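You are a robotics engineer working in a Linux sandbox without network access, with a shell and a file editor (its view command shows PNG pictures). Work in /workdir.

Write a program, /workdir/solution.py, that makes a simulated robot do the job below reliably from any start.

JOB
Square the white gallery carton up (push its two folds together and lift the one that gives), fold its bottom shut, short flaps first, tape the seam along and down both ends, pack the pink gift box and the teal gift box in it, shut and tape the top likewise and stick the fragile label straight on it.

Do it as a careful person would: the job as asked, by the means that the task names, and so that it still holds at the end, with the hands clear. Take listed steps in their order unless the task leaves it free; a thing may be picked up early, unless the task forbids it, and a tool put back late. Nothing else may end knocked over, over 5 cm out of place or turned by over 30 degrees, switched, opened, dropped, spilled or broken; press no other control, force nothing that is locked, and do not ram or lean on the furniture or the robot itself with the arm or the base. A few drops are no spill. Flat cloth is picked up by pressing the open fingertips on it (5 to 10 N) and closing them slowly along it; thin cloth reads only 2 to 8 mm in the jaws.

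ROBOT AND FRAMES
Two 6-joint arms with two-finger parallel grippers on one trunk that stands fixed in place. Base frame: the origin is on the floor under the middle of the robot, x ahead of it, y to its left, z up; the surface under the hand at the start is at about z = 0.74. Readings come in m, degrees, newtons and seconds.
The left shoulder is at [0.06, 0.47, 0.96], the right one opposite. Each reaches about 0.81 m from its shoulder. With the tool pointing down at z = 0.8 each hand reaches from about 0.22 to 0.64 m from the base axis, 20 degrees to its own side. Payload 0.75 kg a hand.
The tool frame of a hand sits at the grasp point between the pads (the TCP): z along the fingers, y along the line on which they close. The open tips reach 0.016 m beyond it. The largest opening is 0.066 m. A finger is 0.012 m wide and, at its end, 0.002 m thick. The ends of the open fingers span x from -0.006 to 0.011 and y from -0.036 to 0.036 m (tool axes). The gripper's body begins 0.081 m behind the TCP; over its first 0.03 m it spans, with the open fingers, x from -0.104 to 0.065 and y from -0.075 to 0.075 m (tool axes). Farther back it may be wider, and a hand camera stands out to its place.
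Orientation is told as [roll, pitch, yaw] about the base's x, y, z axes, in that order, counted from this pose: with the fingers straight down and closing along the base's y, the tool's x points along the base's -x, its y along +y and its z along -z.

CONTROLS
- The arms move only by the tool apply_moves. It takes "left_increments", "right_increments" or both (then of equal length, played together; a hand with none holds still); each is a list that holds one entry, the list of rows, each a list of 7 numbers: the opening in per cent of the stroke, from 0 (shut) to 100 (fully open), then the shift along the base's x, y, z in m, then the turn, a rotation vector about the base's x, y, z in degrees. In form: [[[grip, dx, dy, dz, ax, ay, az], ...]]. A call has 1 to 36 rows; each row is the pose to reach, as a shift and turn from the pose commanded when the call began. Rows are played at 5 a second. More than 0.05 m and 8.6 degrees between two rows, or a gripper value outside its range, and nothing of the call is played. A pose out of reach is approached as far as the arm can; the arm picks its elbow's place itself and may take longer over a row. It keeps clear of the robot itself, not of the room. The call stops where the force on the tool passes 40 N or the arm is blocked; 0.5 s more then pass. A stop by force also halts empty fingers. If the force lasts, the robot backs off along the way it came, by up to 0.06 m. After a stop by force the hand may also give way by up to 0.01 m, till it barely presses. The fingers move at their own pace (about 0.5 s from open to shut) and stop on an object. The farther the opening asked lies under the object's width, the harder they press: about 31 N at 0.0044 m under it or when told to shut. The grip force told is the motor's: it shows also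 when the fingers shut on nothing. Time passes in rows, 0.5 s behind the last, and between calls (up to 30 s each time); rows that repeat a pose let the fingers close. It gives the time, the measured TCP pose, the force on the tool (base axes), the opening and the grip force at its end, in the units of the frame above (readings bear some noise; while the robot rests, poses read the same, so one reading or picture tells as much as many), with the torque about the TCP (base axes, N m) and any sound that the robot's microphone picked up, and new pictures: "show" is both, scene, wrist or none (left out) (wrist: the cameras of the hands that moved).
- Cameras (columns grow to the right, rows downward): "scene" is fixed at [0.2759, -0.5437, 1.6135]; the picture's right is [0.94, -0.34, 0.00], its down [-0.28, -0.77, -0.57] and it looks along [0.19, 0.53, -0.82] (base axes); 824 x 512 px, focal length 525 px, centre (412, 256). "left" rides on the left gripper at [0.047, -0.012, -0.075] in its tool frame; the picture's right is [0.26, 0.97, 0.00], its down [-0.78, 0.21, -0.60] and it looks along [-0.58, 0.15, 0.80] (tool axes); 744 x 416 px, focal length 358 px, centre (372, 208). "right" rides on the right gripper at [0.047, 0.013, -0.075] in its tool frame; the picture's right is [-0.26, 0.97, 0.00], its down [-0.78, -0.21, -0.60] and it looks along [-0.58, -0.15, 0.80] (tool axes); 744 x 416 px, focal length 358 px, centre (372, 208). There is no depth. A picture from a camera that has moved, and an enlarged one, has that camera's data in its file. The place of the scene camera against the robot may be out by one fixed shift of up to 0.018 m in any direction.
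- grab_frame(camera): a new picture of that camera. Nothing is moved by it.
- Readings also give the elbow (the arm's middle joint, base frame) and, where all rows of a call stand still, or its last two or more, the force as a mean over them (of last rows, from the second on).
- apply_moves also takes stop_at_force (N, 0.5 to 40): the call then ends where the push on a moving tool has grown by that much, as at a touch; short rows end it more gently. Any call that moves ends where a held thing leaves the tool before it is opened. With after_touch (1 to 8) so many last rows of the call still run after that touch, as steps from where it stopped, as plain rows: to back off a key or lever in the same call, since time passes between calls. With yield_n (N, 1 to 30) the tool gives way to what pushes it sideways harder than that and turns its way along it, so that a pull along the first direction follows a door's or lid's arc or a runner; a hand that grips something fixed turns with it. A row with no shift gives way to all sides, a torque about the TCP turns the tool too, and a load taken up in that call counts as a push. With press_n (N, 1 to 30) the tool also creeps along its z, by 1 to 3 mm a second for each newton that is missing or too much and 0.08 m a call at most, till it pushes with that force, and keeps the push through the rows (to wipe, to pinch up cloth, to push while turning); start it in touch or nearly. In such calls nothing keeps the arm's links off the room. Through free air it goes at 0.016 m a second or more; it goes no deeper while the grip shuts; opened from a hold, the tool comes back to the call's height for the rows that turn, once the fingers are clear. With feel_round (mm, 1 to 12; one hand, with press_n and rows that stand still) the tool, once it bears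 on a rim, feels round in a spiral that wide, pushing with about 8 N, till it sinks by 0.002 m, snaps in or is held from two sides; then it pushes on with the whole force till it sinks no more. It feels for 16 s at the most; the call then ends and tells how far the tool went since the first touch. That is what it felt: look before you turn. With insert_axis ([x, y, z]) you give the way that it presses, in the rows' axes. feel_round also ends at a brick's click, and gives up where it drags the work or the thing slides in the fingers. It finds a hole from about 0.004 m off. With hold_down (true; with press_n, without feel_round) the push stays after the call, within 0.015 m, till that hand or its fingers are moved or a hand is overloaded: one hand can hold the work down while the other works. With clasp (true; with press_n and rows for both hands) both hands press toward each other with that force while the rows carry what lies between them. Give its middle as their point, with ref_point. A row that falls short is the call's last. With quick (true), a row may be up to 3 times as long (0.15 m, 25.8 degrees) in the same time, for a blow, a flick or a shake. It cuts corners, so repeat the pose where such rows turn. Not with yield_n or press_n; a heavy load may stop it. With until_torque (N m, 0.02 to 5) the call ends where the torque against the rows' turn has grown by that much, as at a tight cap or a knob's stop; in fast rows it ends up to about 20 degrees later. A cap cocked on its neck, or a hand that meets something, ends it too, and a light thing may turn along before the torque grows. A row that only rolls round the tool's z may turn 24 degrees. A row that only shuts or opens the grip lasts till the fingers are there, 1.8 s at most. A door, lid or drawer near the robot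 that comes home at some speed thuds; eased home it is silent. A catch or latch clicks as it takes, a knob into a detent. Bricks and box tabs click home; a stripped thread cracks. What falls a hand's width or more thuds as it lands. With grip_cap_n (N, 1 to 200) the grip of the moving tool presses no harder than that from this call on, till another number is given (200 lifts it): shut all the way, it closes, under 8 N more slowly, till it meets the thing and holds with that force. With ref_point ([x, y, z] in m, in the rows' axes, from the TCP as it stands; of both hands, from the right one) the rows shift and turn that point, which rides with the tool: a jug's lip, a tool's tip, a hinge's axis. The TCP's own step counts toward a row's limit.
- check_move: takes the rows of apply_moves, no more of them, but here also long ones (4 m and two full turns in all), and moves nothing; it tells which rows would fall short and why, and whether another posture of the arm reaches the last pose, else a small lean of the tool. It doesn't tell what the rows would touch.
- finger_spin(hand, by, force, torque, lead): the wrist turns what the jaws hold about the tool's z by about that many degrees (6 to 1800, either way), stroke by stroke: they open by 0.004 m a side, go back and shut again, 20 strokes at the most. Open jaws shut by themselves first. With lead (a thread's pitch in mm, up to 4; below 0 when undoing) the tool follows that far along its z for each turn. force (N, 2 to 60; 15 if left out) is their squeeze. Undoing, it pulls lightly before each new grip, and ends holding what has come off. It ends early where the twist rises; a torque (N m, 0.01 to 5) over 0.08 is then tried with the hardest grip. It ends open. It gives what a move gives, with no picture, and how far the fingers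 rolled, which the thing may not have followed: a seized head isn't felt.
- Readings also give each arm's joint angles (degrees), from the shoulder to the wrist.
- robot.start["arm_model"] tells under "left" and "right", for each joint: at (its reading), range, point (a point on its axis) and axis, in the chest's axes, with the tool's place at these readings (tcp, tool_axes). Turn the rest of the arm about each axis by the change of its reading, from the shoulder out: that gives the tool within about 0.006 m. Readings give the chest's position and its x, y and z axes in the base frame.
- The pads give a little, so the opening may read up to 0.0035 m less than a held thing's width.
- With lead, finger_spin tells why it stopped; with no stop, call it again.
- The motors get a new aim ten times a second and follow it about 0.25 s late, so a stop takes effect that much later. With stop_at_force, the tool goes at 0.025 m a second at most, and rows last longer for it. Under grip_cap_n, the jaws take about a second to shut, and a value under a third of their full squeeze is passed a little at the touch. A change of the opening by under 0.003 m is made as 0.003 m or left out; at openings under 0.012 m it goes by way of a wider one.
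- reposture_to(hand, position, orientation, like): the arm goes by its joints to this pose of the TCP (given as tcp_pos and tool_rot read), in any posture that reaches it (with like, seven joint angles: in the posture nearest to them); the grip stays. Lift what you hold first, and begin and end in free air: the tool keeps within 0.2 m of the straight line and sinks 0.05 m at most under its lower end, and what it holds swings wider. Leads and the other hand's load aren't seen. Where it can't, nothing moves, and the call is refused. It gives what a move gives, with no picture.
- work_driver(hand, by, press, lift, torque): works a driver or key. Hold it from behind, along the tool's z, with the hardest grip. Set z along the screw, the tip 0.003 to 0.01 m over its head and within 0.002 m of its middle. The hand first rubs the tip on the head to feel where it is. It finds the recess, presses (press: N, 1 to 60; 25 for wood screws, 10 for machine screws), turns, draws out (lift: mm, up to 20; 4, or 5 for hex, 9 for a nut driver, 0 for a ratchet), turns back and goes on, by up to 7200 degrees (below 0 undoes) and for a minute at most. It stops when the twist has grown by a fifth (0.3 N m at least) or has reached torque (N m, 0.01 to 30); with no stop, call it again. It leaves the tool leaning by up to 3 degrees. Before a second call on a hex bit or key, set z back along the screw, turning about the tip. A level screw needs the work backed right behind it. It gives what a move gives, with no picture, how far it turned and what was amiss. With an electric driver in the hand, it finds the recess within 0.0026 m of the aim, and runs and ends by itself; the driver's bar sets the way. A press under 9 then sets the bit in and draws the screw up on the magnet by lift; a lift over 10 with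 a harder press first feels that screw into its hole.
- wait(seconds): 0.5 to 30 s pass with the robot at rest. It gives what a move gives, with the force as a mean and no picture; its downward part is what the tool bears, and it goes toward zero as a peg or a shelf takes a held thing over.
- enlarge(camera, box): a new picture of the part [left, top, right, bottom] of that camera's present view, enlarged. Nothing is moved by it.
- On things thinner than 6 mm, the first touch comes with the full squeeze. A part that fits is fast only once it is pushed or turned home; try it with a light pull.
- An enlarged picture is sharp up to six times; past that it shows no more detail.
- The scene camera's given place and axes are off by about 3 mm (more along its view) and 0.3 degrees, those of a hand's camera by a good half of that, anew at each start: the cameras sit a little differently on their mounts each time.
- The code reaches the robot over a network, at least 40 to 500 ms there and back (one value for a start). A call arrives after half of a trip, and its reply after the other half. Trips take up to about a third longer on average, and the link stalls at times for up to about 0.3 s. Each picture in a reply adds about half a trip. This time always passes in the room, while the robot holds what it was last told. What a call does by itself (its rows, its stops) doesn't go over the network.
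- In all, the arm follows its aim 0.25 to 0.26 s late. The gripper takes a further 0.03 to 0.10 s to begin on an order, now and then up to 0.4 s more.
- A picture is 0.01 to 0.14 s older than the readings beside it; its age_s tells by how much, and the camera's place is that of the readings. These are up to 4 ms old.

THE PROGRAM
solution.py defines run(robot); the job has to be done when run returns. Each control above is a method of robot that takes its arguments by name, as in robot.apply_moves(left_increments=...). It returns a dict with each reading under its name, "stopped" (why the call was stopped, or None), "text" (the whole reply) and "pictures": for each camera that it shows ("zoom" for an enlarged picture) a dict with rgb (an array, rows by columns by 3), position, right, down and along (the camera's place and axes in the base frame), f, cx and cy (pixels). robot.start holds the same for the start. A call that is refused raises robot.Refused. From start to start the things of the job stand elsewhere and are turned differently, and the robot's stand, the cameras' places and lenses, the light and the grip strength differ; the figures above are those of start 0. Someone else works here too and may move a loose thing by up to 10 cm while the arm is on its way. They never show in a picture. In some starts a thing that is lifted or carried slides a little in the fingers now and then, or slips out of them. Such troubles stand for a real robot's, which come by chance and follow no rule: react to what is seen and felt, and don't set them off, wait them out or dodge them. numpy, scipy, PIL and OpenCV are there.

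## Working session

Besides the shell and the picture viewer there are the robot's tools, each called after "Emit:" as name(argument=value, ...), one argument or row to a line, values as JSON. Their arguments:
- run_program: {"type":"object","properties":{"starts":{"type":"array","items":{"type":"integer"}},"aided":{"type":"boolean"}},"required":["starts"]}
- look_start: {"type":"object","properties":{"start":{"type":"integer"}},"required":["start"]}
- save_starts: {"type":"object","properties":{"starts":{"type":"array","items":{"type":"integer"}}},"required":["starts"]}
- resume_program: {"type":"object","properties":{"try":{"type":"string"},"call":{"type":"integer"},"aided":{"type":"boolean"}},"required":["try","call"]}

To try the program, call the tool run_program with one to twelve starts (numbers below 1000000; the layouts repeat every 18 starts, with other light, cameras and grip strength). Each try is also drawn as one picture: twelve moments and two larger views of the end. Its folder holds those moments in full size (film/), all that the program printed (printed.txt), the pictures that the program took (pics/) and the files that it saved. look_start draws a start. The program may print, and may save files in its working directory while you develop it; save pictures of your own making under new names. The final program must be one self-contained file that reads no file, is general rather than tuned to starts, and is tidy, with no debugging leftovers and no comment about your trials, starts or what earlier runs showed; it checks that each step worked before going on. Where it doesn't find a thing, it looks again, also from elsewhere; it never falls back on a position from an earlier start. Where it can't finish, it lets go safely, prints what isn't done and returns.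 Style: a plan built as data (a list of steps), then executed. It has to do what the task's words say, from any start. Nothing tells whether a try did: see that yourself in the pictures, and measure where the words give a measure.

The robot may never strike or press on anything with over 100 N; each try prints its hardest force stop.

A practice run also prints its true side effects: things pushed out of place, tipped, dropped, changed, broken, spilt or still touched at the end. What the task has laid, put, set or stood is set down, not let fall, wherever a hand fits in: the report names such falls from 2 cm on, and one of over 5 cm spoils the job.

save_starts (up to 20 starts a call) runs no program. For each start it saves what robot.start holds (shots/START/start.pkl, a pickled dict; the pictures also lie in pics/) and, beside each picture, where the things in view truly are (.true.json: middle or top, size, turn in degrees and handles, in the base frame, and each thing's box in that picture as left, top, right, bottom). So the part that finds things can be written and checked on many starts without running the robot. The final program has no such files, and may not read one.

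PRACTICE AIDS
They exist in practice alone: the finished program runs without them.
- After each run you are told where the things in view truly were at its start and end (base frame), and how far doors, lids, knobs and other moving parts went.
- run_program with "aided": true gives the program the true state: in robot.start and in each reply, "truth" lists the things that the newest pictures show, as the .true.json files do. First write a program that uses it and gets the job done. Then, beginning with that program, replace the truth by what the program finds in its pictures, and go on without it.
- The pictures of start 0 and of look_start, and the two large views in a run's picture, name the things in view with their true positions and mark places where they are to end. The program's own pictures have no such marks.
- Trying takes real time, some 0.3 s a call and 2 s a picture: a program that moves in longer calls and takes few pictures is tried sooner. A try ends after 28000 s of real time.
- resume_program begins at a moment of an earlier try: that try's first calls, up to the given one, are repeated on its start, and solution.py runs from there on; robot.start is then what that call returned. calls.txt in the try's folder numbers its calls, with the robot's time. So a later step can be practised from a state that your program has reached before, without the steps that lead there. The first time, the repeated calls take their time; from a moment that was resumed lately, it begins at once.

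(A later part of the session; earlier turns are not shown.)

```bash
cd /workdir; cat src/e_space.py src/f_mover.py src/g_things.py
```

```text
# -------------------------------------------------------------- free space


class Boxes:
    """Oriented boxes: middles, axes and half sizes, with any leading dimensions."""

    def __init__(self, middle, axes, half):
        self.middle, self.axes, self.half = middle, axes, np.broadcast_to(half, middle.shape)

    @staticmethod
    def spanning(*spans):
        """Boxes along the axes, each given as (x0, x1, y0, y1, z0, z1)."""
        s = np.array(spans, float).reshape(-1, 3, 2)
        return Boxes(s.mean(2), np.tile(np.eye(3), (len(s), 1, 1)), np.abs(s[..., 1] - s[..., 0]) / 2)

    @staticmethod
    def join(parts):
        return Boxes(np.concatenate([b.middle for b in parts], -2), np.concatenate([b.axes for b in parts], -3),
                     np.concatenate([b.half for b in parts], -2))

    def carried(self, p, R):
        """The boxes, moved by one pose or by many."""
        return Boxes(p[..., None, :] + self.middle @ np.swapaxes(R, -1, -2), R[..., None, :, :] @ self.axes, self.half)

    def at(self, frame):
        return self.carried(frame.p, frame.R)

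    def grown(self, margin):
        return Boxes(self.middle, self.axes, self.half + margin)

    def lowest(self):
        return (self.middle[:, 2] - (np.abs(self.axes[:, 2]) * self.half).sum(1)).min()

    def edges(self, spacing):
        """Points along all but the shortest edges, and the edges' directions."""
        points, ways = [], []
        for middle, axes, half in zip(self.middle, self.axes, self.half):
            for axis in np.nonzero(half > 0.004)[0]:
                n = int(np.ceil(2 * half[axis] / spacing - 0.01))
                signs = np.stack(np.meshgrid((2 * np.arange(n) + 1) / n - 1, (-1, 1), (-1, 1)), -1).reshape(-1, 3)
                points.append(middle + (np.roll(signs, axis, 1) * half) @ axes.T)
                ways.append(np.tile(axes[:, axis], (4 * n, 1)))
        return np.concatenate(points), np.concatenate(ways)

    def entries(self, eye, points):
        """For each box, line from the eye to a point, and axis: how far along the line
        it comes between the box's faces; infinite where it misses the box."""
        start = np.einsum('kj,kji->ki', eye - self.middle, self.axes)[:, None]
        way = (points - eye) @ self.axes + 1e-12
        a, b = (-self.half[:, None] - start) / way, (self.half[:, None] - start) / way
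        near, far = np.minimum(a, b), np.maximum(a, b).min(-1, keepdims=True)
        return np.where((near.max(-1, keepdims=True) < far) & (far > 0), near, np.inf)

    def hide(self, eye, points, beyond=1.0):
        """Whether the line from the eye to each point, lengthened beyond times, meets a box."""
        return (self.entries(eye, points).max(-1) < beyond).any(0)

    def gaps(self, other, most=0.05):
        """For each of many poses of these boxes, their least separation from the others, capped."""
        shape = self.middle.shape[:1] + other.middle.shape[-2:]
        middle, half = np.broadcast_to(other.middle, shape), np.broadcast_to(other.half, shape)
        axes = np.broadcast_to(other.axes, shape + (3,))
        offset = np.einsum('nakj,nkji->naki', self.middle[:, :, None] - middle[:, None], axes)
        rough = np.linalg.norm(np.maximum(np.abs(offset) - half[:, None], 0), axis=-1)
        n, a, k = np.nonzero(rough - np.linalg.norm(self.half, axis=-1)[..., None] < most)
        t, ha, hb = offset[n, a, k], self.half[n, a], half[n, k]
        edges = np.swapaxes(self.axes[n, a], -1, -2) @ axes[n, k]
        crossed = np.cross(edges[:, :, None], np.eye(3)).reshape(-1, 9, 3)
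        length = np.linalg.norm(crossed, axis=-1, keepdims=True)
        normals = np.concatenate([edges, np.broadcast_to(np.eye(3), edges.shape),
                                  np.where(length > 1e-3, crossed / np.maximum(length, 1e-3), X)], 1)
        apart = (np.abs(normals @ t[..., None]) - np.abs(normals) @ hb[..., None]
                 - np.abs(normals @ np.swapaxes(edges, -1, -2)) @ ha[..., None]).max((1, 2))
        gaps = np.full(shape[0], float(most))
        np.minimum.at(gaps, n, apart)
        return gaps


HAND_BODY = Boxes.spanning((-0.030, 0.032, -0.076, 0.076, -0.104, -0.079),    # rail
                           (-0.114, 0.014, -0.025, 0.025, -0.143, -0.101),    # motor and depth camera
                           (0.030, 0.068, -0.033, 0.033, -0.098, -0.076),     # small camera
                           (-0.035, 0.035, -0.035, 0.035, -0.235, -0.140))    # wrist
FINGER_SLICES = ((-0.004, 0.014, 0.008, 0.000, 0.017), (-0.009, 0.019, 0.015, -0.020, 0.000),
                 (-0.015, 0.026, 0.025, -0.045, -0.020), (-0.027, 0.032, 0.028, -0.079, -0.045))
TABLE_TOP = 0.74
TABLE = Boxes.spanning((0.17, 1.3, -1, 1, 0.6, TABLE_TOP))
TRUNK = Boxes.spanning((-0.3, 0.17, -0.62, 0.62, 0.5, 0.833))


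def finger_boxes(opening, skip=0):
    """The fingers in tool axes, without their first skip slices."""
    return Boxes.spanning(*[(x0, x1, side * opening / 2, side * (opening / 2 + thick), z0, z1)
                            for x0, x1, thick, z0, z1 in FINGER_SLICES[skip:] for side in (1, -1)])


def hand_boxes(opening, skip=0):
    return Boxes.join([HAND_BODY, finger_boxes(opening, skip)])


def link_boxes(a, b, radius):
    along = unit(b - a)
    across = unit(np.cross(Z + 0.01 * X, along))
    half = np.linalg.norm(b - a, axis=-1, keepdims=True) / 2 * X + radius * vec(0.7, 1, 1)
    axes = np.stack([along, across, np.cross(along, across)], -1)
    return Boxes(((a + b) / 2)[..., None, :], axes[..., None, :, :], half[..., None, :])


def arm_boxes(arm, q, tool):
    """The arm at these joint readings, with the boxes that ride on its tool."""
    elbow, wrist, p, R = arm.chain(q + arm.errors[:6])
    shift = arm.errors[6:9] / 1000
    return Boxes.join([tool.carried(p + shift, R), link_boxes(elbow + shift, wrist + shift, 0.038),
                       link_boxes(arm.shoulder + 0 * elbow, elbow, 0.04)])


def find_route(start, goal, gaps, margin=0.015):
    """Corners of a way in joint space along which gaps(q) stays over the margin,
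    or over as much of it as the two ends have themselves."""
    ends = gaps(np.array([start, goal]))
    if ends[1] < -0.002:
        raise Trouble('there is no room for the hand')
    weight = vec(1, 1, 0.7, 0.4, 0.5, 0.3)

    def free(a, b):
        q = a + (b - a) * np.linspace(0, 1, 2 + int(np.abs((b - a) * weight).max() / 1.0))[:, None]
        need = np.minimum(*(gap - 0.001 + 0.0008 * np.abs((q - end) * weight).max(1)
                            for gap, end in zip(ends, (start, goal))))
        return (gaps(q) >= np.minimum(need, margin)).all()

    if free(start, goal):
        return [goal]
    random = np.random.default_rng(0)
    trees = [[start], [-1]], [[goal], [-1]]
    low = np.maximum(np.minimum(start, goal) - vec(35, 45, 35, 50, 45, 60), JOINT_LOW)
    high = np.minimum(np.maximum(start, goal) + vec(35, 15, 35, 50, 45, 60), JOINT_HIGH)
    for i in range(4000):
        (nodes, parents), (others, _) = trees[i % 2], trees[1 - i % 2]
        sample = random.uniform(low, high)
        near = int(np.argmin(np.linalg.norm((np.array(nodes) - sample) * weight, axis=1)))
        reach = random.choice([4, 10, 25]) / np.linalg.norm((sample - nodes[near]) * weight)
        new = nodes[near] + (sample - nodes[near]) * min(1, reach)
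        if not free(nodes[near], new):
            continue
        nodes.append(new)
        parents.append(near)
        meet = int(np.argmin(np.linalg.norm((np.array(others) - new) * weight, axis=1)))
        if free(new, others[meet]):
            break
    else:
        raise Trouble('no free way was found for the arm')
    halves = []
    for (nodes, parents), k in zip(trees, (len(nodes) - 1, meet)[::1 - 2 * (i % 2)]):
        halves.append([])
        while k >= 0:
            halves[-1].append(nodes[k])
            k = parents[k]
    way = halves[0][::-1] + halves[1]
    for _ in range(60):
        if len(way) < 3:
            break
        a, b = np.sort(random.uniform(0, len(way) - 1, 2))
        qa, qb = (way[int(s)] + (way[int(s) + 1] - way[int(s)]) * (s % 1) for s in (a, b))
        if int(a) < int(b) and free(qa, qb):
            way = way[:int(a) + 1] + [qa, qb] + way[int(b) + 1:]
    corners, k = [], 0
    while k < len(way) - 1:
        k = next(j for j in range(len(way) - 1, k, -1) if j == k + 1 or free(way[k], way[j]))
        corners.append(way[k])
    return corners


class Mover(Rig):
    """Finds postures and ways for the hands among the things on the table."""

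    def __init__(self, robot):
        super().__init__(robot)
        self.things = {}    # what stands on the table, by name

    def tool(self, h, opening=None, skip=0):
        hand = hand_boxes(self.opening[h] if opening is None else opening, skip)
        return hand if self.loads[h] is None else Boxes.join([hand, self.loads[h]])

    def surroundings(self, h, ignore=()):
        parts = [TRUNK] + [thing.boxes() for name, thing in self.things.items() if name not in ignore]
        if 'table' not in ignore:
            parts.append(TABLE)
        if other(h) not in ignore:
            parts.append(arm_boxes(self.arms[other(h)], self.goal[other(h)], self.tool(other(h))))
        return Boxes.join(parts)

    @contextlib.contextmanager
    def keeping_clear(self, parts):
        """Plans made meanwhile also avoid these boxes."""
        self.things['reserved'] = Thing(Frame(Z * 0), Boxes.join(parts))
        try:
            yield
        finally:
            del self.things['reserved']

    def rate(self, h, frames, tool, around):
        """The better wrist posture for a path, as (score, joints); a score under 0 rules it out."""
        best = -np.inf, None
        for q in self.arms[h].solve(frames):
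            if not leeway(q).min() > 1:
                continue
            swing = np.abs(np.diff(q[:, 3], prepend=q[0, 3]))[np.abs(q[:, 4]) < 20].max(initial=0)
            ease = min(leeway(q).min() / 12, (np.abs(q[[0, -1], 4]).min() - 8) / 15, (q[:, 2].min() - 22) / 22,
                       (45 - swing) / 30)
            if ease < 0:
                continue
            score = min(1, ease, arm_boxes(self.arms[h], q, tool).gaps(around, 0.02).min() / 0.015)
            score *= 1 - np.abs(q[0] - self.goal[h]).sum() / 4000
            if score > best[0]:
                best = score, q
        return best

    def choose(self, h, path, options, opening=None, ignore=(), skip=2, free_start=True):
        """Ranks the options as (score, option, joints). Each path(*option) has to begin in free air;
        later on, the ignored things and the fingers' first skip slices don't count."""
        tool, around = self.tool(h, opening, skip), self.surroundings(h, ignore)
        whole, everything = self.tool(h, opening), self.surroundings(h) if free_start else around
        rated = []
        for i, option in enumerate(options):
            score, q = self.rate(h, path(*option), tool, around)
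            if score > 0 and arm_boxes(self.arms[h], q[:1], whole).gaps(everything, 0.01)[0] > 0.001:
                rated.append((score * (1 - 0.15 * i / len(options)), option, q))
        if not rated:
            raise NoPosture(f'the {h} hand has no posture for {path.__name__.replace("_", " ")}')
        return sorted(rated, key=lambda r: -r[0])

    def travel(self, h, q, opening=None):
        """Goes to these joint readings round whatever is in the way."""
        if opening is not None and opening < self.opening[h]:
            self.move(**{h: opening})
        tool, around = self.tool(h, opening), self.surroundings(h)
        if np.abs(q - self.goal[h]).max() > 0.01:
            route = find_route(self.goal[h], q, lambda rows: arm_boxes(self.arms[h], rows, tool).gaps(around, 0.02))
            self.sweep(h, route, opening)

    def approach(self, h, path, options, opening=None, ignore=(), skip=2):
        """Goes to the beginning of the best path, and gives its option."""
        _, option, q = self.choose(h, path, options, opening, ignore, skip)[0]
        self.travel(h, q[0], opening)
        return option

    def room(self, name, frames, thing=None):
        """The least gap between the thing at these frames and the other things."""
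        others = [TRUNK] + [one.boxes() for other_name, one in self.things.items() if other_name != name]
        shape = (thing or self.things[name]).own_shape()
        return shape.carried(np.array([f.p for f in frames]), np.array([f.R for f in frames])).gaps(Boxes.join(others)).min()
# ------------------------------------------------------------------ things

LENGTH, WIDTH, HEIGHT = 0.2, 0.14, 0.1       # the carton, between its creases
FLAP, CARD, INSET = 0.07, 0.0035, 0.003
SHORT, LONG, SIDES = (0, 180), (90, 270), (0, 90, 180, 270)
CREASE = {0: 0.047, 90: 0.051, 180: 0.047, 270: 0.051}    # from the middle of each wall
GIFTS = 'pink gift box', 'teal gift box'
GIFT = vec(0.125, 0.056, 0.034)
GIFT_SHAPE = Boxes.spanning((-GIFT[0] / 2, GIFT[0] / 2, -GIFT[1] / 2, GIFT[1] / 2, 0, GIFT[2]))
GIFT_LID = Boxes.spanning((-GIFT[0] / 2, GIFT[0] / 2, -GIFT[1] / 2, GIFT[1] / 2, 0.014, GIFT[2]))
# The label: x toward its red band. Its feeder has the same frame.
LABEL_END = 0.057
LABEL_SHAPE = Boxes.spanning((-LABEL_END, LABEL_END, -0.038, 0.038, -0.0005, 0))
LABEL_WHITE = Boxes.spanning((-LABEL_END, 0.030, -0.038, 0.038, -0.0005, 0))
LABEL_BAND = Boxes.spanning((0.030, LABEL_END, -0.038, 0.038, -0.0005, 0))
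FEEDER_TOP = 0.075
FEEDER_SHAPE = Boxes.join([Boxes.spanning((-0.022, 0.085, -0.058, 0.058, -FEEDER_TOP, -0.002)), LABEL_WHITE])
BOARD_SHAPE = Boxes.spanning(*[(0.03 * k, 0.3, -1, 1, 0.09 * k, 0.09 * k + 0.09) for k in range(3)])
CLUTTER_SHAPE = Boxes.spanning((0.2, 1, -1, 1, 0, 0.11))    # where things may stand that are not yet found
# The tape gun, lying on its side: x toward the nose, z along the rollers.
GUN_ROLL, ROLL_RADIUS, HUB_RADIUS, TAPE_HALF = vec(0.036, 0.0105, 0), 0.054, 0.037, 0.024
GUN_ROLLER, ROLLER_RADIUS = vec(0.143, -0.051, 0), 0.012
GUN_HANDLE = Boxes.spanning((-0.15, -0.023, -0.0275, -0.007, -0.016, 0.013))
GUN_SHAPE = Boxes.join([GUN_HANDLE, Boxes.spanning(
    (-0.016, 0.092, -0.03, 0.047, -0.029, 0.029), (0, 0.076, -0.046, 0.063, -0.029, 0.029),
    (0.09, 0.134, -0.055, 0, -0.029, 0.026), (0.131, 0.155, -0.0635, -0.0395, -0.029, 0.026))])


class Thing:
    """A rigid thing: its frame, its shape in that frame, its colour, and the part that has this colour."""
    spread = 0.01, 0.01, 4    # how far a fit may take the parameters of varied()

    def __init__(self, frame, shape, colour=None, coloured=None):
        self.frame, self.shape, self.colour, self.coloured = frame, shape, colour, coloured

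    def boxes(self):
        return self.shape.at(self.frame)

    def body(self):
        return self.boxes() if self.coloured is None else self.coloured.at(self.frame)

    def coloured_toward(self, eye, points):
        """Whether the eye, looking toward each point, sees the thing's colour."""
        return self.body().hide(eye, points, 9)

    def edges(self):
        return self.body().edges(0.005)

    def at(self, frame):
        thing = copy.copy(self)
        thing.frame = frame
        return thing

    def moved(self, x, y, turn):
        return self.at(self.frame.turned(rz(turn), self.frame.p) + vec(x, y, 0))

    def varied(self, parameters):
        return self.moved(*parameters)

    def on_table(self):
        return self.at(self.frame + Z * (TABLE_TOP - self.boxes().lowest()))

    def own_shape(self):
        return self.boxes().at(self.frame.inverse())


class Gun(Thing):
    """The tape gun; it is known by its red handle and its amber roll."""

    def __init__(self, frame):
        turns = rz(np.arange(0, 180, 15))
        roll = Boxes(np.tile(GUN_ROLL, (len(turns), 1)), turns, vec(ROLL_RADIUS, 0.1316 * ROLL_RADIUS, TAPE_HALF))
        super().__init__(frame, GUN_SHAPE, 'glowing', Boxes.join([GUN_HANDLE, roll]))

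    def edges(self):
        turns = rz(np.arange(0, 360, 7.5))
        rings = [(GUN_ROLL + radius * turns[..., 0] + Z * z, turns[..., 1]) for radius, z in
                 ((ROLL_RADIUS, TAPE_HALF), (ROLL_RADIUS, -TAPE_HALF), (HUB_RADIUS, TAPE_HALF))]
        points, ways = map(np.concatenate, zip(GUN_HANDLE.edges(0.008), *rings))
        return self.frame(points), ways @ self.frame.R.T


class Carton(Thing):
    """The carton. Its frame lies in its middle, x along the seams, z toward the flaps in work.
    A wall is named by the heading of its outer face, a flap by its wall and its end (1 upper, -1 lower).
    Skew is how far the short walls are turned from square; flap angles count inward from straight."""

    def __init__(self, frame, skew, flaps, front):
        super().__init__(frame, None, 'white')
        self.skew, self.flaps, self.front = skew, flaps, front

    @property
    def spread(self):
        """A flap stays straight until it is bent; the carton can rock only where it stands on its flaps."""
        upright = self.frame.R[2, 2] > 0.7
        flaps = [10 if end == 1 and upright or 4 < self.flaps[side, end] < 80 else 0.3 for end in (1, -1) for side in SIDES]
        rock = 0.8 if abs(self.frame.R[2, 2]) > 0.7 else 0.05
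        return 0.01, 0.01, 4, rock, rock, 5, *flaps

    def bent(self, flaps, skew=None):
        return Carton(self.frame, self.skew if skew is None else skew, {**self.flaps, **flaps}, self.front)

    def varied(self, p):
        flaps = zip([(side, end) for end in (1, -1) for side in SIDES], p[6:])
        carton = self.bent({flap: self.flaps[flap] + change for flap, change in flaps}, self.skew + p[5])
        rocked = spin(vec(p[3], p[4], 0) + rotvec(self.level().R @ self.frame.R.T))
        return carton.at(self.frame.turned(rocked, self.frame.p)).moved(*p[:3]).on_table()

    def level(self):
        """The nearest frame in which it rests flat on an end or a wall."""
        ups = [self.frame.R[:, 2], -self.frame.R[:, 2]] + [self.wall(side).R[:, 0] for side in SIDES]
        up = max(ups, key=lambda v: v[2])
        return Frame(self.frame.p, Rotation.align_vectors(Z, up)[0].as_matrix() @ self.frame.R)

    def base(self):
        """The middle of the front wall's inner face: x away from the upper flaps, z into the carton."""
        return self.wall(self.front) @ Frame(-X * CARD / 2, -np.column_stack([Z, Y, X]))

    def sheared(self, skew):
        """The carton with another skew, its front wall left where it is."""
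        carton = self.bent({}, skew)
        return carton.at(carton.frame + (self.base().p - carton.base().p))

    def from_other_end(self):
        """The same carton, with z toward its other flaps."""
        return Carton(Frame(self.frame.p, self.frame.R @ rx(180)), -self.skew,
                      {(-side % 360, -end): angle for (side, end), angle in self.flaps.items()}, -self.front % 360)

    def facing(self, way):
        """The same carton, with x the way along its seams that is nearer to this one."""
        if self.frame.R[:, 0] @ way >= 0:
            return self
        return Carton(Frame(self.frame.p, self.frame.R @ rz(180)), self.skew,
                      {((side + 180) % 360, end): angle for (side, end), angle in self.flaps.items()},
                      (self.front + 180) % 360)

    def wall(self, side):
        """A wall's frame: x out of its face, z toward the upper flaps."""
        if side in SHORT:
            R, middle = rz(side + self.skew), rz(side) @ X * LENGTH / 2
        else:
            R, middle = rz(side), rz(side + self.skew) @ X * WIDTH / 2
        return self.frame @ Frame(middle + R @ X * CARD / 2, R)

    def flap(self, side, end=1, angle=None):
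        """A flap's frame: x out of its face, z from its crease to its edge."""
        angle = self.flaps[side, end] if angle is None else angle
        return self.wall(side) @ Frame(Z * end * CREASE[side], rx(90 - 90 * end) @ ry(-angle))

    def boxes(self):
        parts = []
        for side in SIDES:
            half = (WIDTH if side in SHORT else LENGTH) / 2
            wall = Boxes.spanning((-CARD / 2, CARD / 2, -half, half, -CREASE[side], CREASE[side]))
            flap = Boxes.spanning((-CARD / 2, CARD / 2, INSET - half, half - INSET, 0, FLAP))
            parts += [wall.at(self.wall(side))] + [flap.at(self.flap(side, end)) for end in (1, -1)]
        return Boxes.join(parts)

    def body(self):
        """It is too dark inside to see through the middle."""
        across = WIDTH / 2 * cosd(self.skew)
        return Boxes.join([self.boxes(), Boxes.spanning((-LENGTH / 2, LENGTH / 2, -across, across, -0.001, 0.001)).at(self.frame)])

    def coloured_toward(self, eye, points):
        """The cut edges of the flaps are brown."""
        body = self.body()
        entries = body.entries(eye, points)
        box = entries.max(-1).argmin(0)
        entry = entries[box, np.arange(len(points))]
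        hit = eye + (points - eye) * np.minimum(entry.max(-1, keepdims=True), 9)
        outer = ((hit - body.middle[box]) * body.axes[box, :, 2]).sum(1) > 0.004 - FLAP / 2
        cut = (box % 3 > 0) & (entry.argmax(-1) > 0) & outer
        return np.isfinite(entry[:, 0]) & (box < 12) & ~cut

    def edges(self):
        return self.boxes().edges(0.01)


def flat_carton():
    """The carton as it comes: on its front wall, with its bottom flaps toward the robot."""
    flaps = {(side, end): 0.0 for side in SIDES for end in (1, -1)}
    return Carton(Frame(vec(0, 0, 0), np.column_stack([Y, -Z, -X])), -88.0, flaps, 90).on_table()
```

```bash
cd /workdir; cat src/j_hands.py src/n_tape.py src/p_job.py; cat dev/x4.py; cat dev/mk; cat dev/plan.py
```

```text
# ---------------------------------------------------------------- handling

Held = namedtuple('Held', 'name thing grip')    # grip: the tool's frame in the thing's
Way = namedtuple('Way', 'hand path options opening ignore', defaults=((),))    # as for Mover.choose
LEAD, TRAIL = vec(0.0005, 0, 0.017), vec(0.01, 0, 0.017)    # the two corners of a finger's end
FULL_GRIP = 200


def backed(frame, distance):
    return frame - frame.R[:, 2] * distance


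def touching(point, R):
    """The tool frame that has the lowest corner of its shut fingers at the point."""
    return placed(point, R, min((corner + Y * y for corner in (LEAD, TRAIL) for y in (-0.002, 0.002)), key=lambda c: R[2] @ c))


class Hands(Eyes):
    """Takes hold of things and lets them go."""

    def go(self, h, path, step=0.02, **pace):
        self.move(step, **pace, **{h: path})

    def close_in(self, name, *ways):
        """Takes the hands to the beginnings of their best paths to a thing and looks again from there,
        till the thing has stayed in its place. Gives the paths' options."""
        hands, doubted = [way.hand for way in ways], False
        for _ in range(5):
            chosen = [self.approach(h, path, options() if callable(options) else options, opening, (name, *ignore))
                      for h, path, options, opening, ignore in ways]
            if not self.glance(name, *hands) and not doubted:
                doubted = self.see(name)
                continue
            starts = {way.hand: way.path(*option)[0] for way, option in zip(ways, chosen)}
            if all(starts[h].near(self.aim(h), 0.015, 8) for h in hands):
                self.move(0.02, **starts)
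                self.settle(*hands)
                return chosen if len(chosen) > 1 else chosen[0]
        raise Trouble(f'the {name} does not stay in its place')

    def take(self, h, name, widths, force=FULL_GRIP):
        """Shuts the fingers on a thing, which has to read between these widths."""
        self.go(h, 0.0, hold=3 if force == FULL_GRIP else 5, options={'grip_cap_n': force})
        if not widths[0] <= self.width(h) <= widths[1]:
            raise Trouble(f'the {name} is not properly in the {h} hand')
        thing = self.things.pop(name)
        self.hold(h, name, thing, thing.frame.inverse() @ self.aim(h))

    def hold(self, h, name, thing, grip):
        self.held[h], self.loads[h] = Held(name, thing, grip), thing.own_shape().at(grip.inverse())

    def carried(self, h):
        """The thing in this hand, where it is now."""
        return self.held[h].thing.at(self.aim(h) @ self.held[h].grip.inverse())

    def release(self, h, opening, place=None):
        """Opens the fingers; the thing is then expected at this place, or on the table under the hand."""
        thing = self.carried(h)
        self.things[self.held.pop(h).name] = thing.at(place) if place else thing.on_table()
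        self.loads[h] = None
        self.go(h, opening, hold=2)

    def put_down(self, h, place):
        def setting_it_down():
            return [frame + Z * 0.05, frame]

        frame = place @ self.held[h].grip
        self.approach(h, setting_it_down, [()], None, ('table',))
        self.go(h, frame + Z * 0.002, 0.008, hold=2)
        self.release(h, STROKE, place)
        self.go(h, backed(frame, 0.07))

    def tip_height(self, h):
        """How far the shut fingers end above the table."""
        pose = self.pose(h)
        return pose.p[2] - touching(Z * TABLE_TOP, pose.R).p[2]

    def press(self, h, frame, force):
        self.go(h, self.pressing(h, frame, force), 0.005, hold=1)

    def lift_off(self, h, height=0.05):
        """Takes a pressing hand straight up from where it truly is."""
        frame = self.pose(h)
        self.go(h, [frame + Z * 0.005, frame + Z * height], 0.01)

    def withdraw(self, h):
        """Gets the hand clear of whatever it is near, and takes it to its place of rest."""
        now, tool, around = self.pose(h), self.tool(h), self.surroundings(h)
        if self.own_boxes(h, self.q(h)[None]).gaps(around)[0] < 0.008:
            back, best = -now.R[:, 2], (-np.inf, None)
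            for way in (back, Z, unit(back + Z), unit(back * vec(1, 1, 0) + Z * 0.1)):
                frames = [now + way * distance for distance in np.linspace(0, 0.1, 11)]
                try:
                    q = self.arms[h].follow(frames, self.q(h))
                except Trouble:
                    continue
                best = max(best, (arm_boxes(self.arms[h], q, tool).gaps(around, 0.01).sum(), frames), key=lambda b: b[0])
            if best[1]:
                self.go(h, [now, best[1][-1]], 0.012)
        self.rest(h)


# ------------------------------------------------------------------- taping

GUN_GRIP = vec(-0.042, -0.017, 0)
GUN_SLANTS = [(lean, pitch) for lean in (0, 7, -7) for pitch in (35, 44, 27, 19, 10)]    # of the hand that takes it
GUN_SUNK = Frame(GUN_GRIP, aimed(0, 54, 180))    # lifted, the gun sinks till its handle meets the hand
GUN_PARKED = -0.54    # no farther left than this, it is clear of the carton's way
OVER_END, OVER_TOP = LENGTH / 2 + CARD + ROLLER_RADIUS, LID + ROLLER_RADIUS    # the roller's axis, in touch


class Taping(Folding):
    """Runs a strip up the far end wall, along the seam and down the near end wall."""

    def __init__(self, robot):
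        super().__init__(robot)
        self.gun_home = None

    def take_gun(self):
        def taking_the_gun(lean, pitch):
            grip = self.things['gun'].frame @ Frame(GUN_GRIP, rx(lean) @ aimed(0, pitch, 180))
            return [backed(grip, 0.07), grip, grip + Z * 0.06, grip + Z * 0.15]

        path = taking_the_gun(*self.close_in('gun', Way('right', taking_the_gun, GUN_SLANTS, STROKE)))
        self.gun_home = self.gun_home or self.things['gun'].frame
        self.go('right', path[1], 0.015)
        self.settle('right')
        self.take('right', 'gun', (0.016, 0.025), 16)
        self.go('right', path[2:], 0.012)
        self.go('right', 0.0, hold=2, options={'grip_cap_n': FULL_GRIP})
        self.hold('right', 'gun', self.held['right'].thing, GUN_SUNK)

    def see_gun(self):
        """Measures how the gun sits in the hand."""
        _, gun, grip = self.held['right']
        points, pose = self.carried('right').edges()[0], self.pose('right')
        views = [self.picture(camera, 'gun', points) for camera in ('scene', 'left')]
        for swing in (0, -10, 10, -20):
            fit = Fit(lambda p: gun.at(pose @ Frame(p[:3], spin(p[3:] + Y * swing)) @ grip.inverse()),
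                      (0.005, 0.001, 0.005, 1, 5, 1), views)
            if fit.borne > 0.6:
                return self.hold('right', 'gun', gun, fit.thing.frame.inverse() @ pose)
        raise Trouble('the gun was not seen in the hand')

    def lay_gun(self, place):
        """The nose touches down first, and the handle turns level in the fingers."""
        def laying_the_gun(lean, pitch):
            grip = place @ Frame(self.held['right'].grip.p * vec(1, 1, 0), rx(lean) @ aimed(0, pitch, 180))
            return [grip + Z * 0.15, grip + Z * 0.06, grip + Z * 0.002, backed(grip, 0.07)]

        path = laying_the_gun(*self.approach('right', laying_the_gun, GUN_SLANTS, None, ('table',)))
        self.go('right', path[1:3], 0.008, hold=2, options={'grip_cap_n': 16})
        self.release('right', STROKE, place)
        self.go('right', path[3])

    def gun_is_home(self):
        return self.see('gun').frame.near(self.gun_home, 0.025, 12)

    def return_gun(self):
        self.take_gun()
        self.lay_gun(self.gun_home)

    def is_taped(self):
        if self.least_fold(LONG) < 80:
            return False
        carton = self.things['carton']
        seam = grid((-0.093, 0.093), (-0.01, 0.01), 0.01) + Z * LID
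        wall = grid((0.012, 0.045), (-0.01, 0.01), 0.008)[:, ::-1] + X * (LENGTH / 2 + CARD)
        for h, points, facing in (('scene', seam, Z), ('right', wall @ rz(180), Z - X), ('left', wall, Z + X)):
            points = carton.frame(points)
            if h == 'scene':
                view = self.picture(h, 'carton', points)
            else:
                view = self.look(h, 'carton', points.mean(0), 0.22, carton.frame.R @ unit(facing), 25)
                self.rest(h)
            points = points[view.shows(points)]
            taped = view.likeness('tape', view.project(points)[None])[0] > 0.5
            print('tape', h, ''.join('#' if t else '.' for t in taped))
            if len(points) < 6 or taped.mean() < 0.93:
                return False
        return True

    def tape(self):
        def hold(roll, pitch, height=0.0):
            frame = self.things['carton'].frame
            return placed(frame(0.066, 0, LID + height), frame.R @ aimed(180, pitch, roll), TIP)

        def holding_the_flaps(*option):
            return [hold(*option, height) for height in (0.075, 0.03, 0)]

        self.take_gun()
        self.rest('right')
        where = self.close_in('carton', Way('left', holding_the_flaps, [
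            (roll, pitch) for pitch in (45, 55) for roll in (0, 180)], STROKE))
        self.go('left', [hold(*where, 0.04), hold(*where, 0.015)], 0.005)
        self.press('left', hold(*where), -Z * 14)
        self.expect_flaps({side: 90 for side in LONG})
        if not self.glance('carton', 'left') or min(self.things['carton'].flaps[side, 1] for side in LONG) < 80:
            raise Trouble('the long flaps are not held down')
        self.run_strip(self.things['carton'].level())
        self.lift_off('left', 0.06)
        self.rest('left')
        home = self.gun_home
        self.lay_gun(home + Y * min(0, GUN_PARKED - home.p[1]) if self.end == 'bottom' else home)

    def run_strip(self, frame):
        """The gun leans toward the way it goes, and is pressed on each face only once it has got there."""
        def nose(x, z, lean):
            gun = placed(vec(x, 0, z), ry(lean) @ np.column_stack([-Z, -X, Y]), GUN_ROLLER)
            return frame @ gun @ self.held['right'].grip

        def pressed(x, z, lean, force):
            return self.pressing('right', nose(x, z, lean), frame.R @ force, self.held['right'].grip.local(GUN_ROLLER))

        def starting_the_strip():
            return [nose(-OVER_END - 0.03, 0.025, -50), nose(-OVER_END, 0.008, -50), nose(-OVER_END, 0.055, -50),
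                    nose(-0.1, OVER_TOP, -10), nose(0, OVER_TOP, 5)]

        def ending_the_strip(lean):
            return [nose(OVER_END + 0.004, 0.05, lean), nose(OVER_END, 0.002, lean), pressed(OVER_END, 0.002, lean, -X * 8)]

        def steady(x, y, yaw, pitch, roll, height=0.0):
            return placed(frame(x, y, LID + height), frame.R @ aimed(yaw, pitch, roll), TIP)

        def steadying_the_carton(*option):
            return [steady(*option, 0.03), steady(*option)]

        def waiting(aside, height):
            return [steady(*where, height) - frame.R[:, 1] * aside]

        self.approach('right', starting_the_strip, [()], None, ('carton', 'left', 'table'))
        self.see_gun()
        self.go('right', nose(-OVER_END - 0.006, 0.008, -50), 0.01)
        self.settle('right')
        self.go('right', pressed(-OVER_END, 0.008, -50, X * 9), 0.004, hold=1)
        self.go('right', pressed(-OVER_END, 0.055, -50, X * 9), 0.004)
        self.go('right', [nose(-OVER_END - 0.001, 0.055, -50), nose(-OVER_END, OVER_TOP + 0.004, -35),
                          nose(-0.101, OVER_TOP + 0.004, -10)], 0.004, turn=3)
        self.go('right', pressed(-0.101, OVER_TOP, -10, -Z * 8), 0.003, hold=1)
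        self.go('right', [pressed(x, OVER_TOP, lean, -Z * 8) for x, lean in ((-0.06, 0), (0.005, 5))], 0.006, turn=3)

        lean = max(option for _, option, _ in self.choose(
            'right', ending_the_strip, [(lean,) for lean in range(72, 50, -3)], None, ('carton', 'left'), free_start=False))[0]
        rest = [nose(0.085, OVER_TOP, 25), nose(0.1, OVER_TOP, 35), nose(OVER_END, 0.05, lean),
                nose(OVER_END, 0, lean), nose(OVER_END, 0, 35)]
        swept = [self.own_boxes('right', q) for q in self.arms['right'].follow([self.aim('right')] + rest, self.goal['right'])]
        self.lift_off('left', 0.03)
        with self.keeping_clear(swept[1:]):
            _, where, _ = self.choose('left', steadying_the_carton, [
                (x, y, yaw, pitch, roll) for y in (-0.03, -0.04) for x in (0, -0.025) for yaw in (100, 115, 130, 145)
                for pitch in (45, 60) for roll in (0, 180, 90, -90)], 0.0, ('carton', 'right'), free_start=False)[0]
        self.approach('left', waiting, [(aside, height) for aside in (0.04, 0.06, 0.08) for height in (0.03, 0.06)], 0.0)
        self.go('right', pressed(0.085, OVER_TOP, 25, -Z * 8), 0.006, turn=3)
        self.go('left', [steady(*where, 0.02), steady(*where, 0.005)], 0.01)
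        self.press('left', steady(*where), -Z * 14)
        self.go('right', [pressed(0.1015, OVER_TOP, 35, -Z * 6), pressed(0.112, 0.06, 45, -Z * 4),
                          nose(OVER_END + 0.003, 0.054, 55), nose(OVER_END + 0.003, 0.046, lean)], 0.004, turn=3)
        self.go('right', pressed(OVER_END, 0.046, lean, -X * 8), 0.004, hold=1)
        self.go('right', pressed(OVER_END, 0.002, lean, -X * 8), 0.004)
        self.go('right', [pressed(OVER_END, 0.002, lean, -X * 2), pressed(OVER_END, 0.002, 35, -X * 2)], 0.004, turn=3)
        self.go('right', [nose(OVER_END + 0.03, 0.002, 30), nose(OVER_END + 0.03, 0.12, 20)], 0.01)


# ------------------------------------------------------------------ the job

class Job(Packing):
    def __init__(self, robot):
        super().__init__(robot)
        self.calibrated = False
        self.things['clutter'] = Thing(Frame(Z * TABLE_TOP), CLUTTER_SHAPE)

    def is_calibrated(self):
        return self.calibrated

    def get_bearings(self):
        self.overview = self.view('scene', self.robot.start['pictures']['scene'])
        for h in HANDS:
            self.repose(h, self.q(h))
        self.find_flat_carton()
        self.calibrated = self.calibrate()

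    def all_found(self):
        return 'clutter' not in self.things

    def find_things(self):
        wanted = {name: Thing(Frame(Z * TABLE_TOP), GIFT_SHAPE, name.split()[0], GIFT_LID) for name in GIFTS}
        wanted['gun'] = Gun(Frame(Z * 0)).on_table()
        wanted['feeder'] = Thing(Frame(Z * 0), FEEDER_SHAPE, 'grey').on_table()
        for name, thing in wanted.items():
            if name not in self.things:
                self.search(name, thing)
        del self.things['clutter']

    def recover(self, trouble=None):
        """Gets the hands clear and sets down what they hold, except the label while there is hope for it."""
        for h in HANDS:
            if h in self.held and isinstance(trouble, Slipped):
                self.release(h, self.opening[h])
            elif h in self.held and self.held[h].name == 'carton':
                self.go(h, self.aim(h) - Z * (self.carried(h).boxes().lowest() - TABLE_TOP), 0.008)
                self.release(h, 0.03)
        for h in HANDS:
            self.withdraw(h)
        for h, held in list(self.held.items()):
            if held.name == 'gun':
                self.lay_gun(held.thing.frame)
            elif held.name != 'label' or trouble is None:
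                self.put_down(h, held.thing.frame)
            self.rest(h)

    def achieve(self, step):
        """Checks, acts and checks again, till the step's aim is met or its attempts are used up."""
        for attempt in range(step.attempts + 1):
            try:
                if step.check(self, *step.arguments):
                    return True
                if attempt < step.attempts:
                    step.act(self, *step.arguments)
                    for h in HANDS:
                        self.withdraw(h)
            except Trouble as trouble:
                print(f'{step.what}: {trouble}')
                with contextlib.suppress(Trouble):
                    self.recover(trouble)
        return False


Step = namedtuple('Step', 'what check act arguments attempts', defaults=((), 4))


def shutting(end):
    return [Step(f'stand the carton with its {end} up', Job.stands, Job.stand, (end, FOLDING_PLACE), 6),
            Step(f'fold the short flaps of the {end}', Job.short_flaps_shut, Job.fold_short_flaps, (), 6),
            Step(f'fold the long flaps of the {end}', Job.long_flaps_folded, Job.fold_long_flaps),
            Step(f'tape the {end}', Job.is_taped, Job.tape)]


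PLAN = [Step('find the carton and calibrate on it', Job.is_calibrated, Job.get_bearings),
        Step('find the other things', Job.all_found, Job.find_things),
        Step('square the carton up', Job.is_square, Job.square_up, (), 10),
        *shutting('bottom'),
        Step('turn the carton over', Job.stands, Job.stand, ('top', FILLING_PLACE), 8),
        *[Step(f'pack the {name}', Job.is_packed, Job.pack, (name,), 8) for name in GIFTS],
        *shutting('top'),
        Step('put the gun back', Job.gun_is_home, Job.return_gun),
        Step('stick the label on', Job.is_labelled, Job.stick_label)]


def run(robot):
    job = Job(robot)
    for i, step in enumerate(PLAN):
        if not job.achieve(step):
            with contextlib.suppress(Trouble):
                job.recover()
            print('Not done: ' + '; '.join(later.what for later in PLAN[i:]))
            return
    print('The carton is packed, taped and labelled.')
def experiment(g):
    frame=g.things['carton'].level()
    def nose(x,z,lean,twist=0):
        face=np.degrees(np.arctan2(x-np.clip(x,-0.1,0.1),max(z-0.05,0)))
        gun=placed(vec(x,0,z),ry(face)@rz(STEER)@ry(lean-face)@np.column_stack([-Z,-X,Y]),GUN_ROLLER); grip=g.held['right'].grip
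        return frame@gun@grip.turned(rz(-twist),grip.p)
    def pressed(x,z,lean,force,twist=0): return g.pressing('right',nose(x,z,lean,twist),frame.R@force,g.held['right'].grip.local(GUN_ROLLER))
    def starting_the_strip(): return [nose(-OVER_END-0.03,0.025,-50),nose(-OVER_END,0.008,-50),nose(-OVER_END,0.055,-50),nose(-0.1,OVER_TOP,-10),nose(0,OVER_TOP,5)]
    def go(tag,*a,**k): g.go('right',*a,**k); g.picture('scene','trace',g.things['carton'].edges()[0]+Z*0.05); gun_state(g,frame,tag)
    g.approach('right',starting_the_strip,[()],None,('carton','left','table')); g.see_gun()
    g.go('right',nose(-OVER_END-0.006,0.0,-50),0.01); g.settle('right'); go('ready',nose(-OVER_END-0.006,0.0,-50))
    go('press',pressed(-OVER_END,0.0,-45,X*7,6),0.004,hold=1)
    go('up',pressed(-OVER_END,0.022,-45,X*7,6),0.004)
    go('up',pressed(-OVER_END,0.044,-45,X*7,6),0.004)
    go('unload',nose(-OVER_END-0.001,0.05,-45,2),0.004)
    go('over',[nose(-OVER_END,OVER_TOP+0.004,-25),nose(-0.098,OVER_TOP+0.004,LEAN)],0.004,turn=3)
    go('press',pressed(-0.098,OVER_TOP,LEAN,-Z*7),0.003,hold=1)
    for x in (-0.07,-0.045,-0.02,0.005): go('top',pressed(x,OVER_TOP,LEAN,-Z*7),0.006,turn=3)
    g.save()
    go('off',[nose(0.005,OVER_TOP+0.1,LEAN)],0.01); g.rest('right'); g.picture('scene','trace',g.things['carton'].edges()[0])
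#!/bin/bash
# mk file [settings...] : builds solution.py with the dev layer; e.g. mk dev/plan.py "RESUME=('078',120)" UNTIL=5
cd /workdir; cat src/[a-y]_*.py dev/dev3.py $1 > solution.py; shift
for a in "$@"; do echo "$a" >> solution.py; done
python3 -m py_compile solution.py && echo built
def experiment(g):
    g.troubles=0
    for i,step in enumerate(PLAN):
        if i<getattr(g,'step',0): continue
        if i>=globals().get('UNTIL',99): break
        g.step=i
        def check(g,*a,step=step):
            g.save(); print(f"== {i} {step.what} @{g.n} t{g.reading['time']:.1f}"); return getattr(g,step.check.__name__)(*a)
        if not g.achieve(step._replace(check=check,act=getattr(Dev,step.act.__name__))): print('FAILED'); return
        g.step=i+1
    print('finished',g.reading['time'])
```

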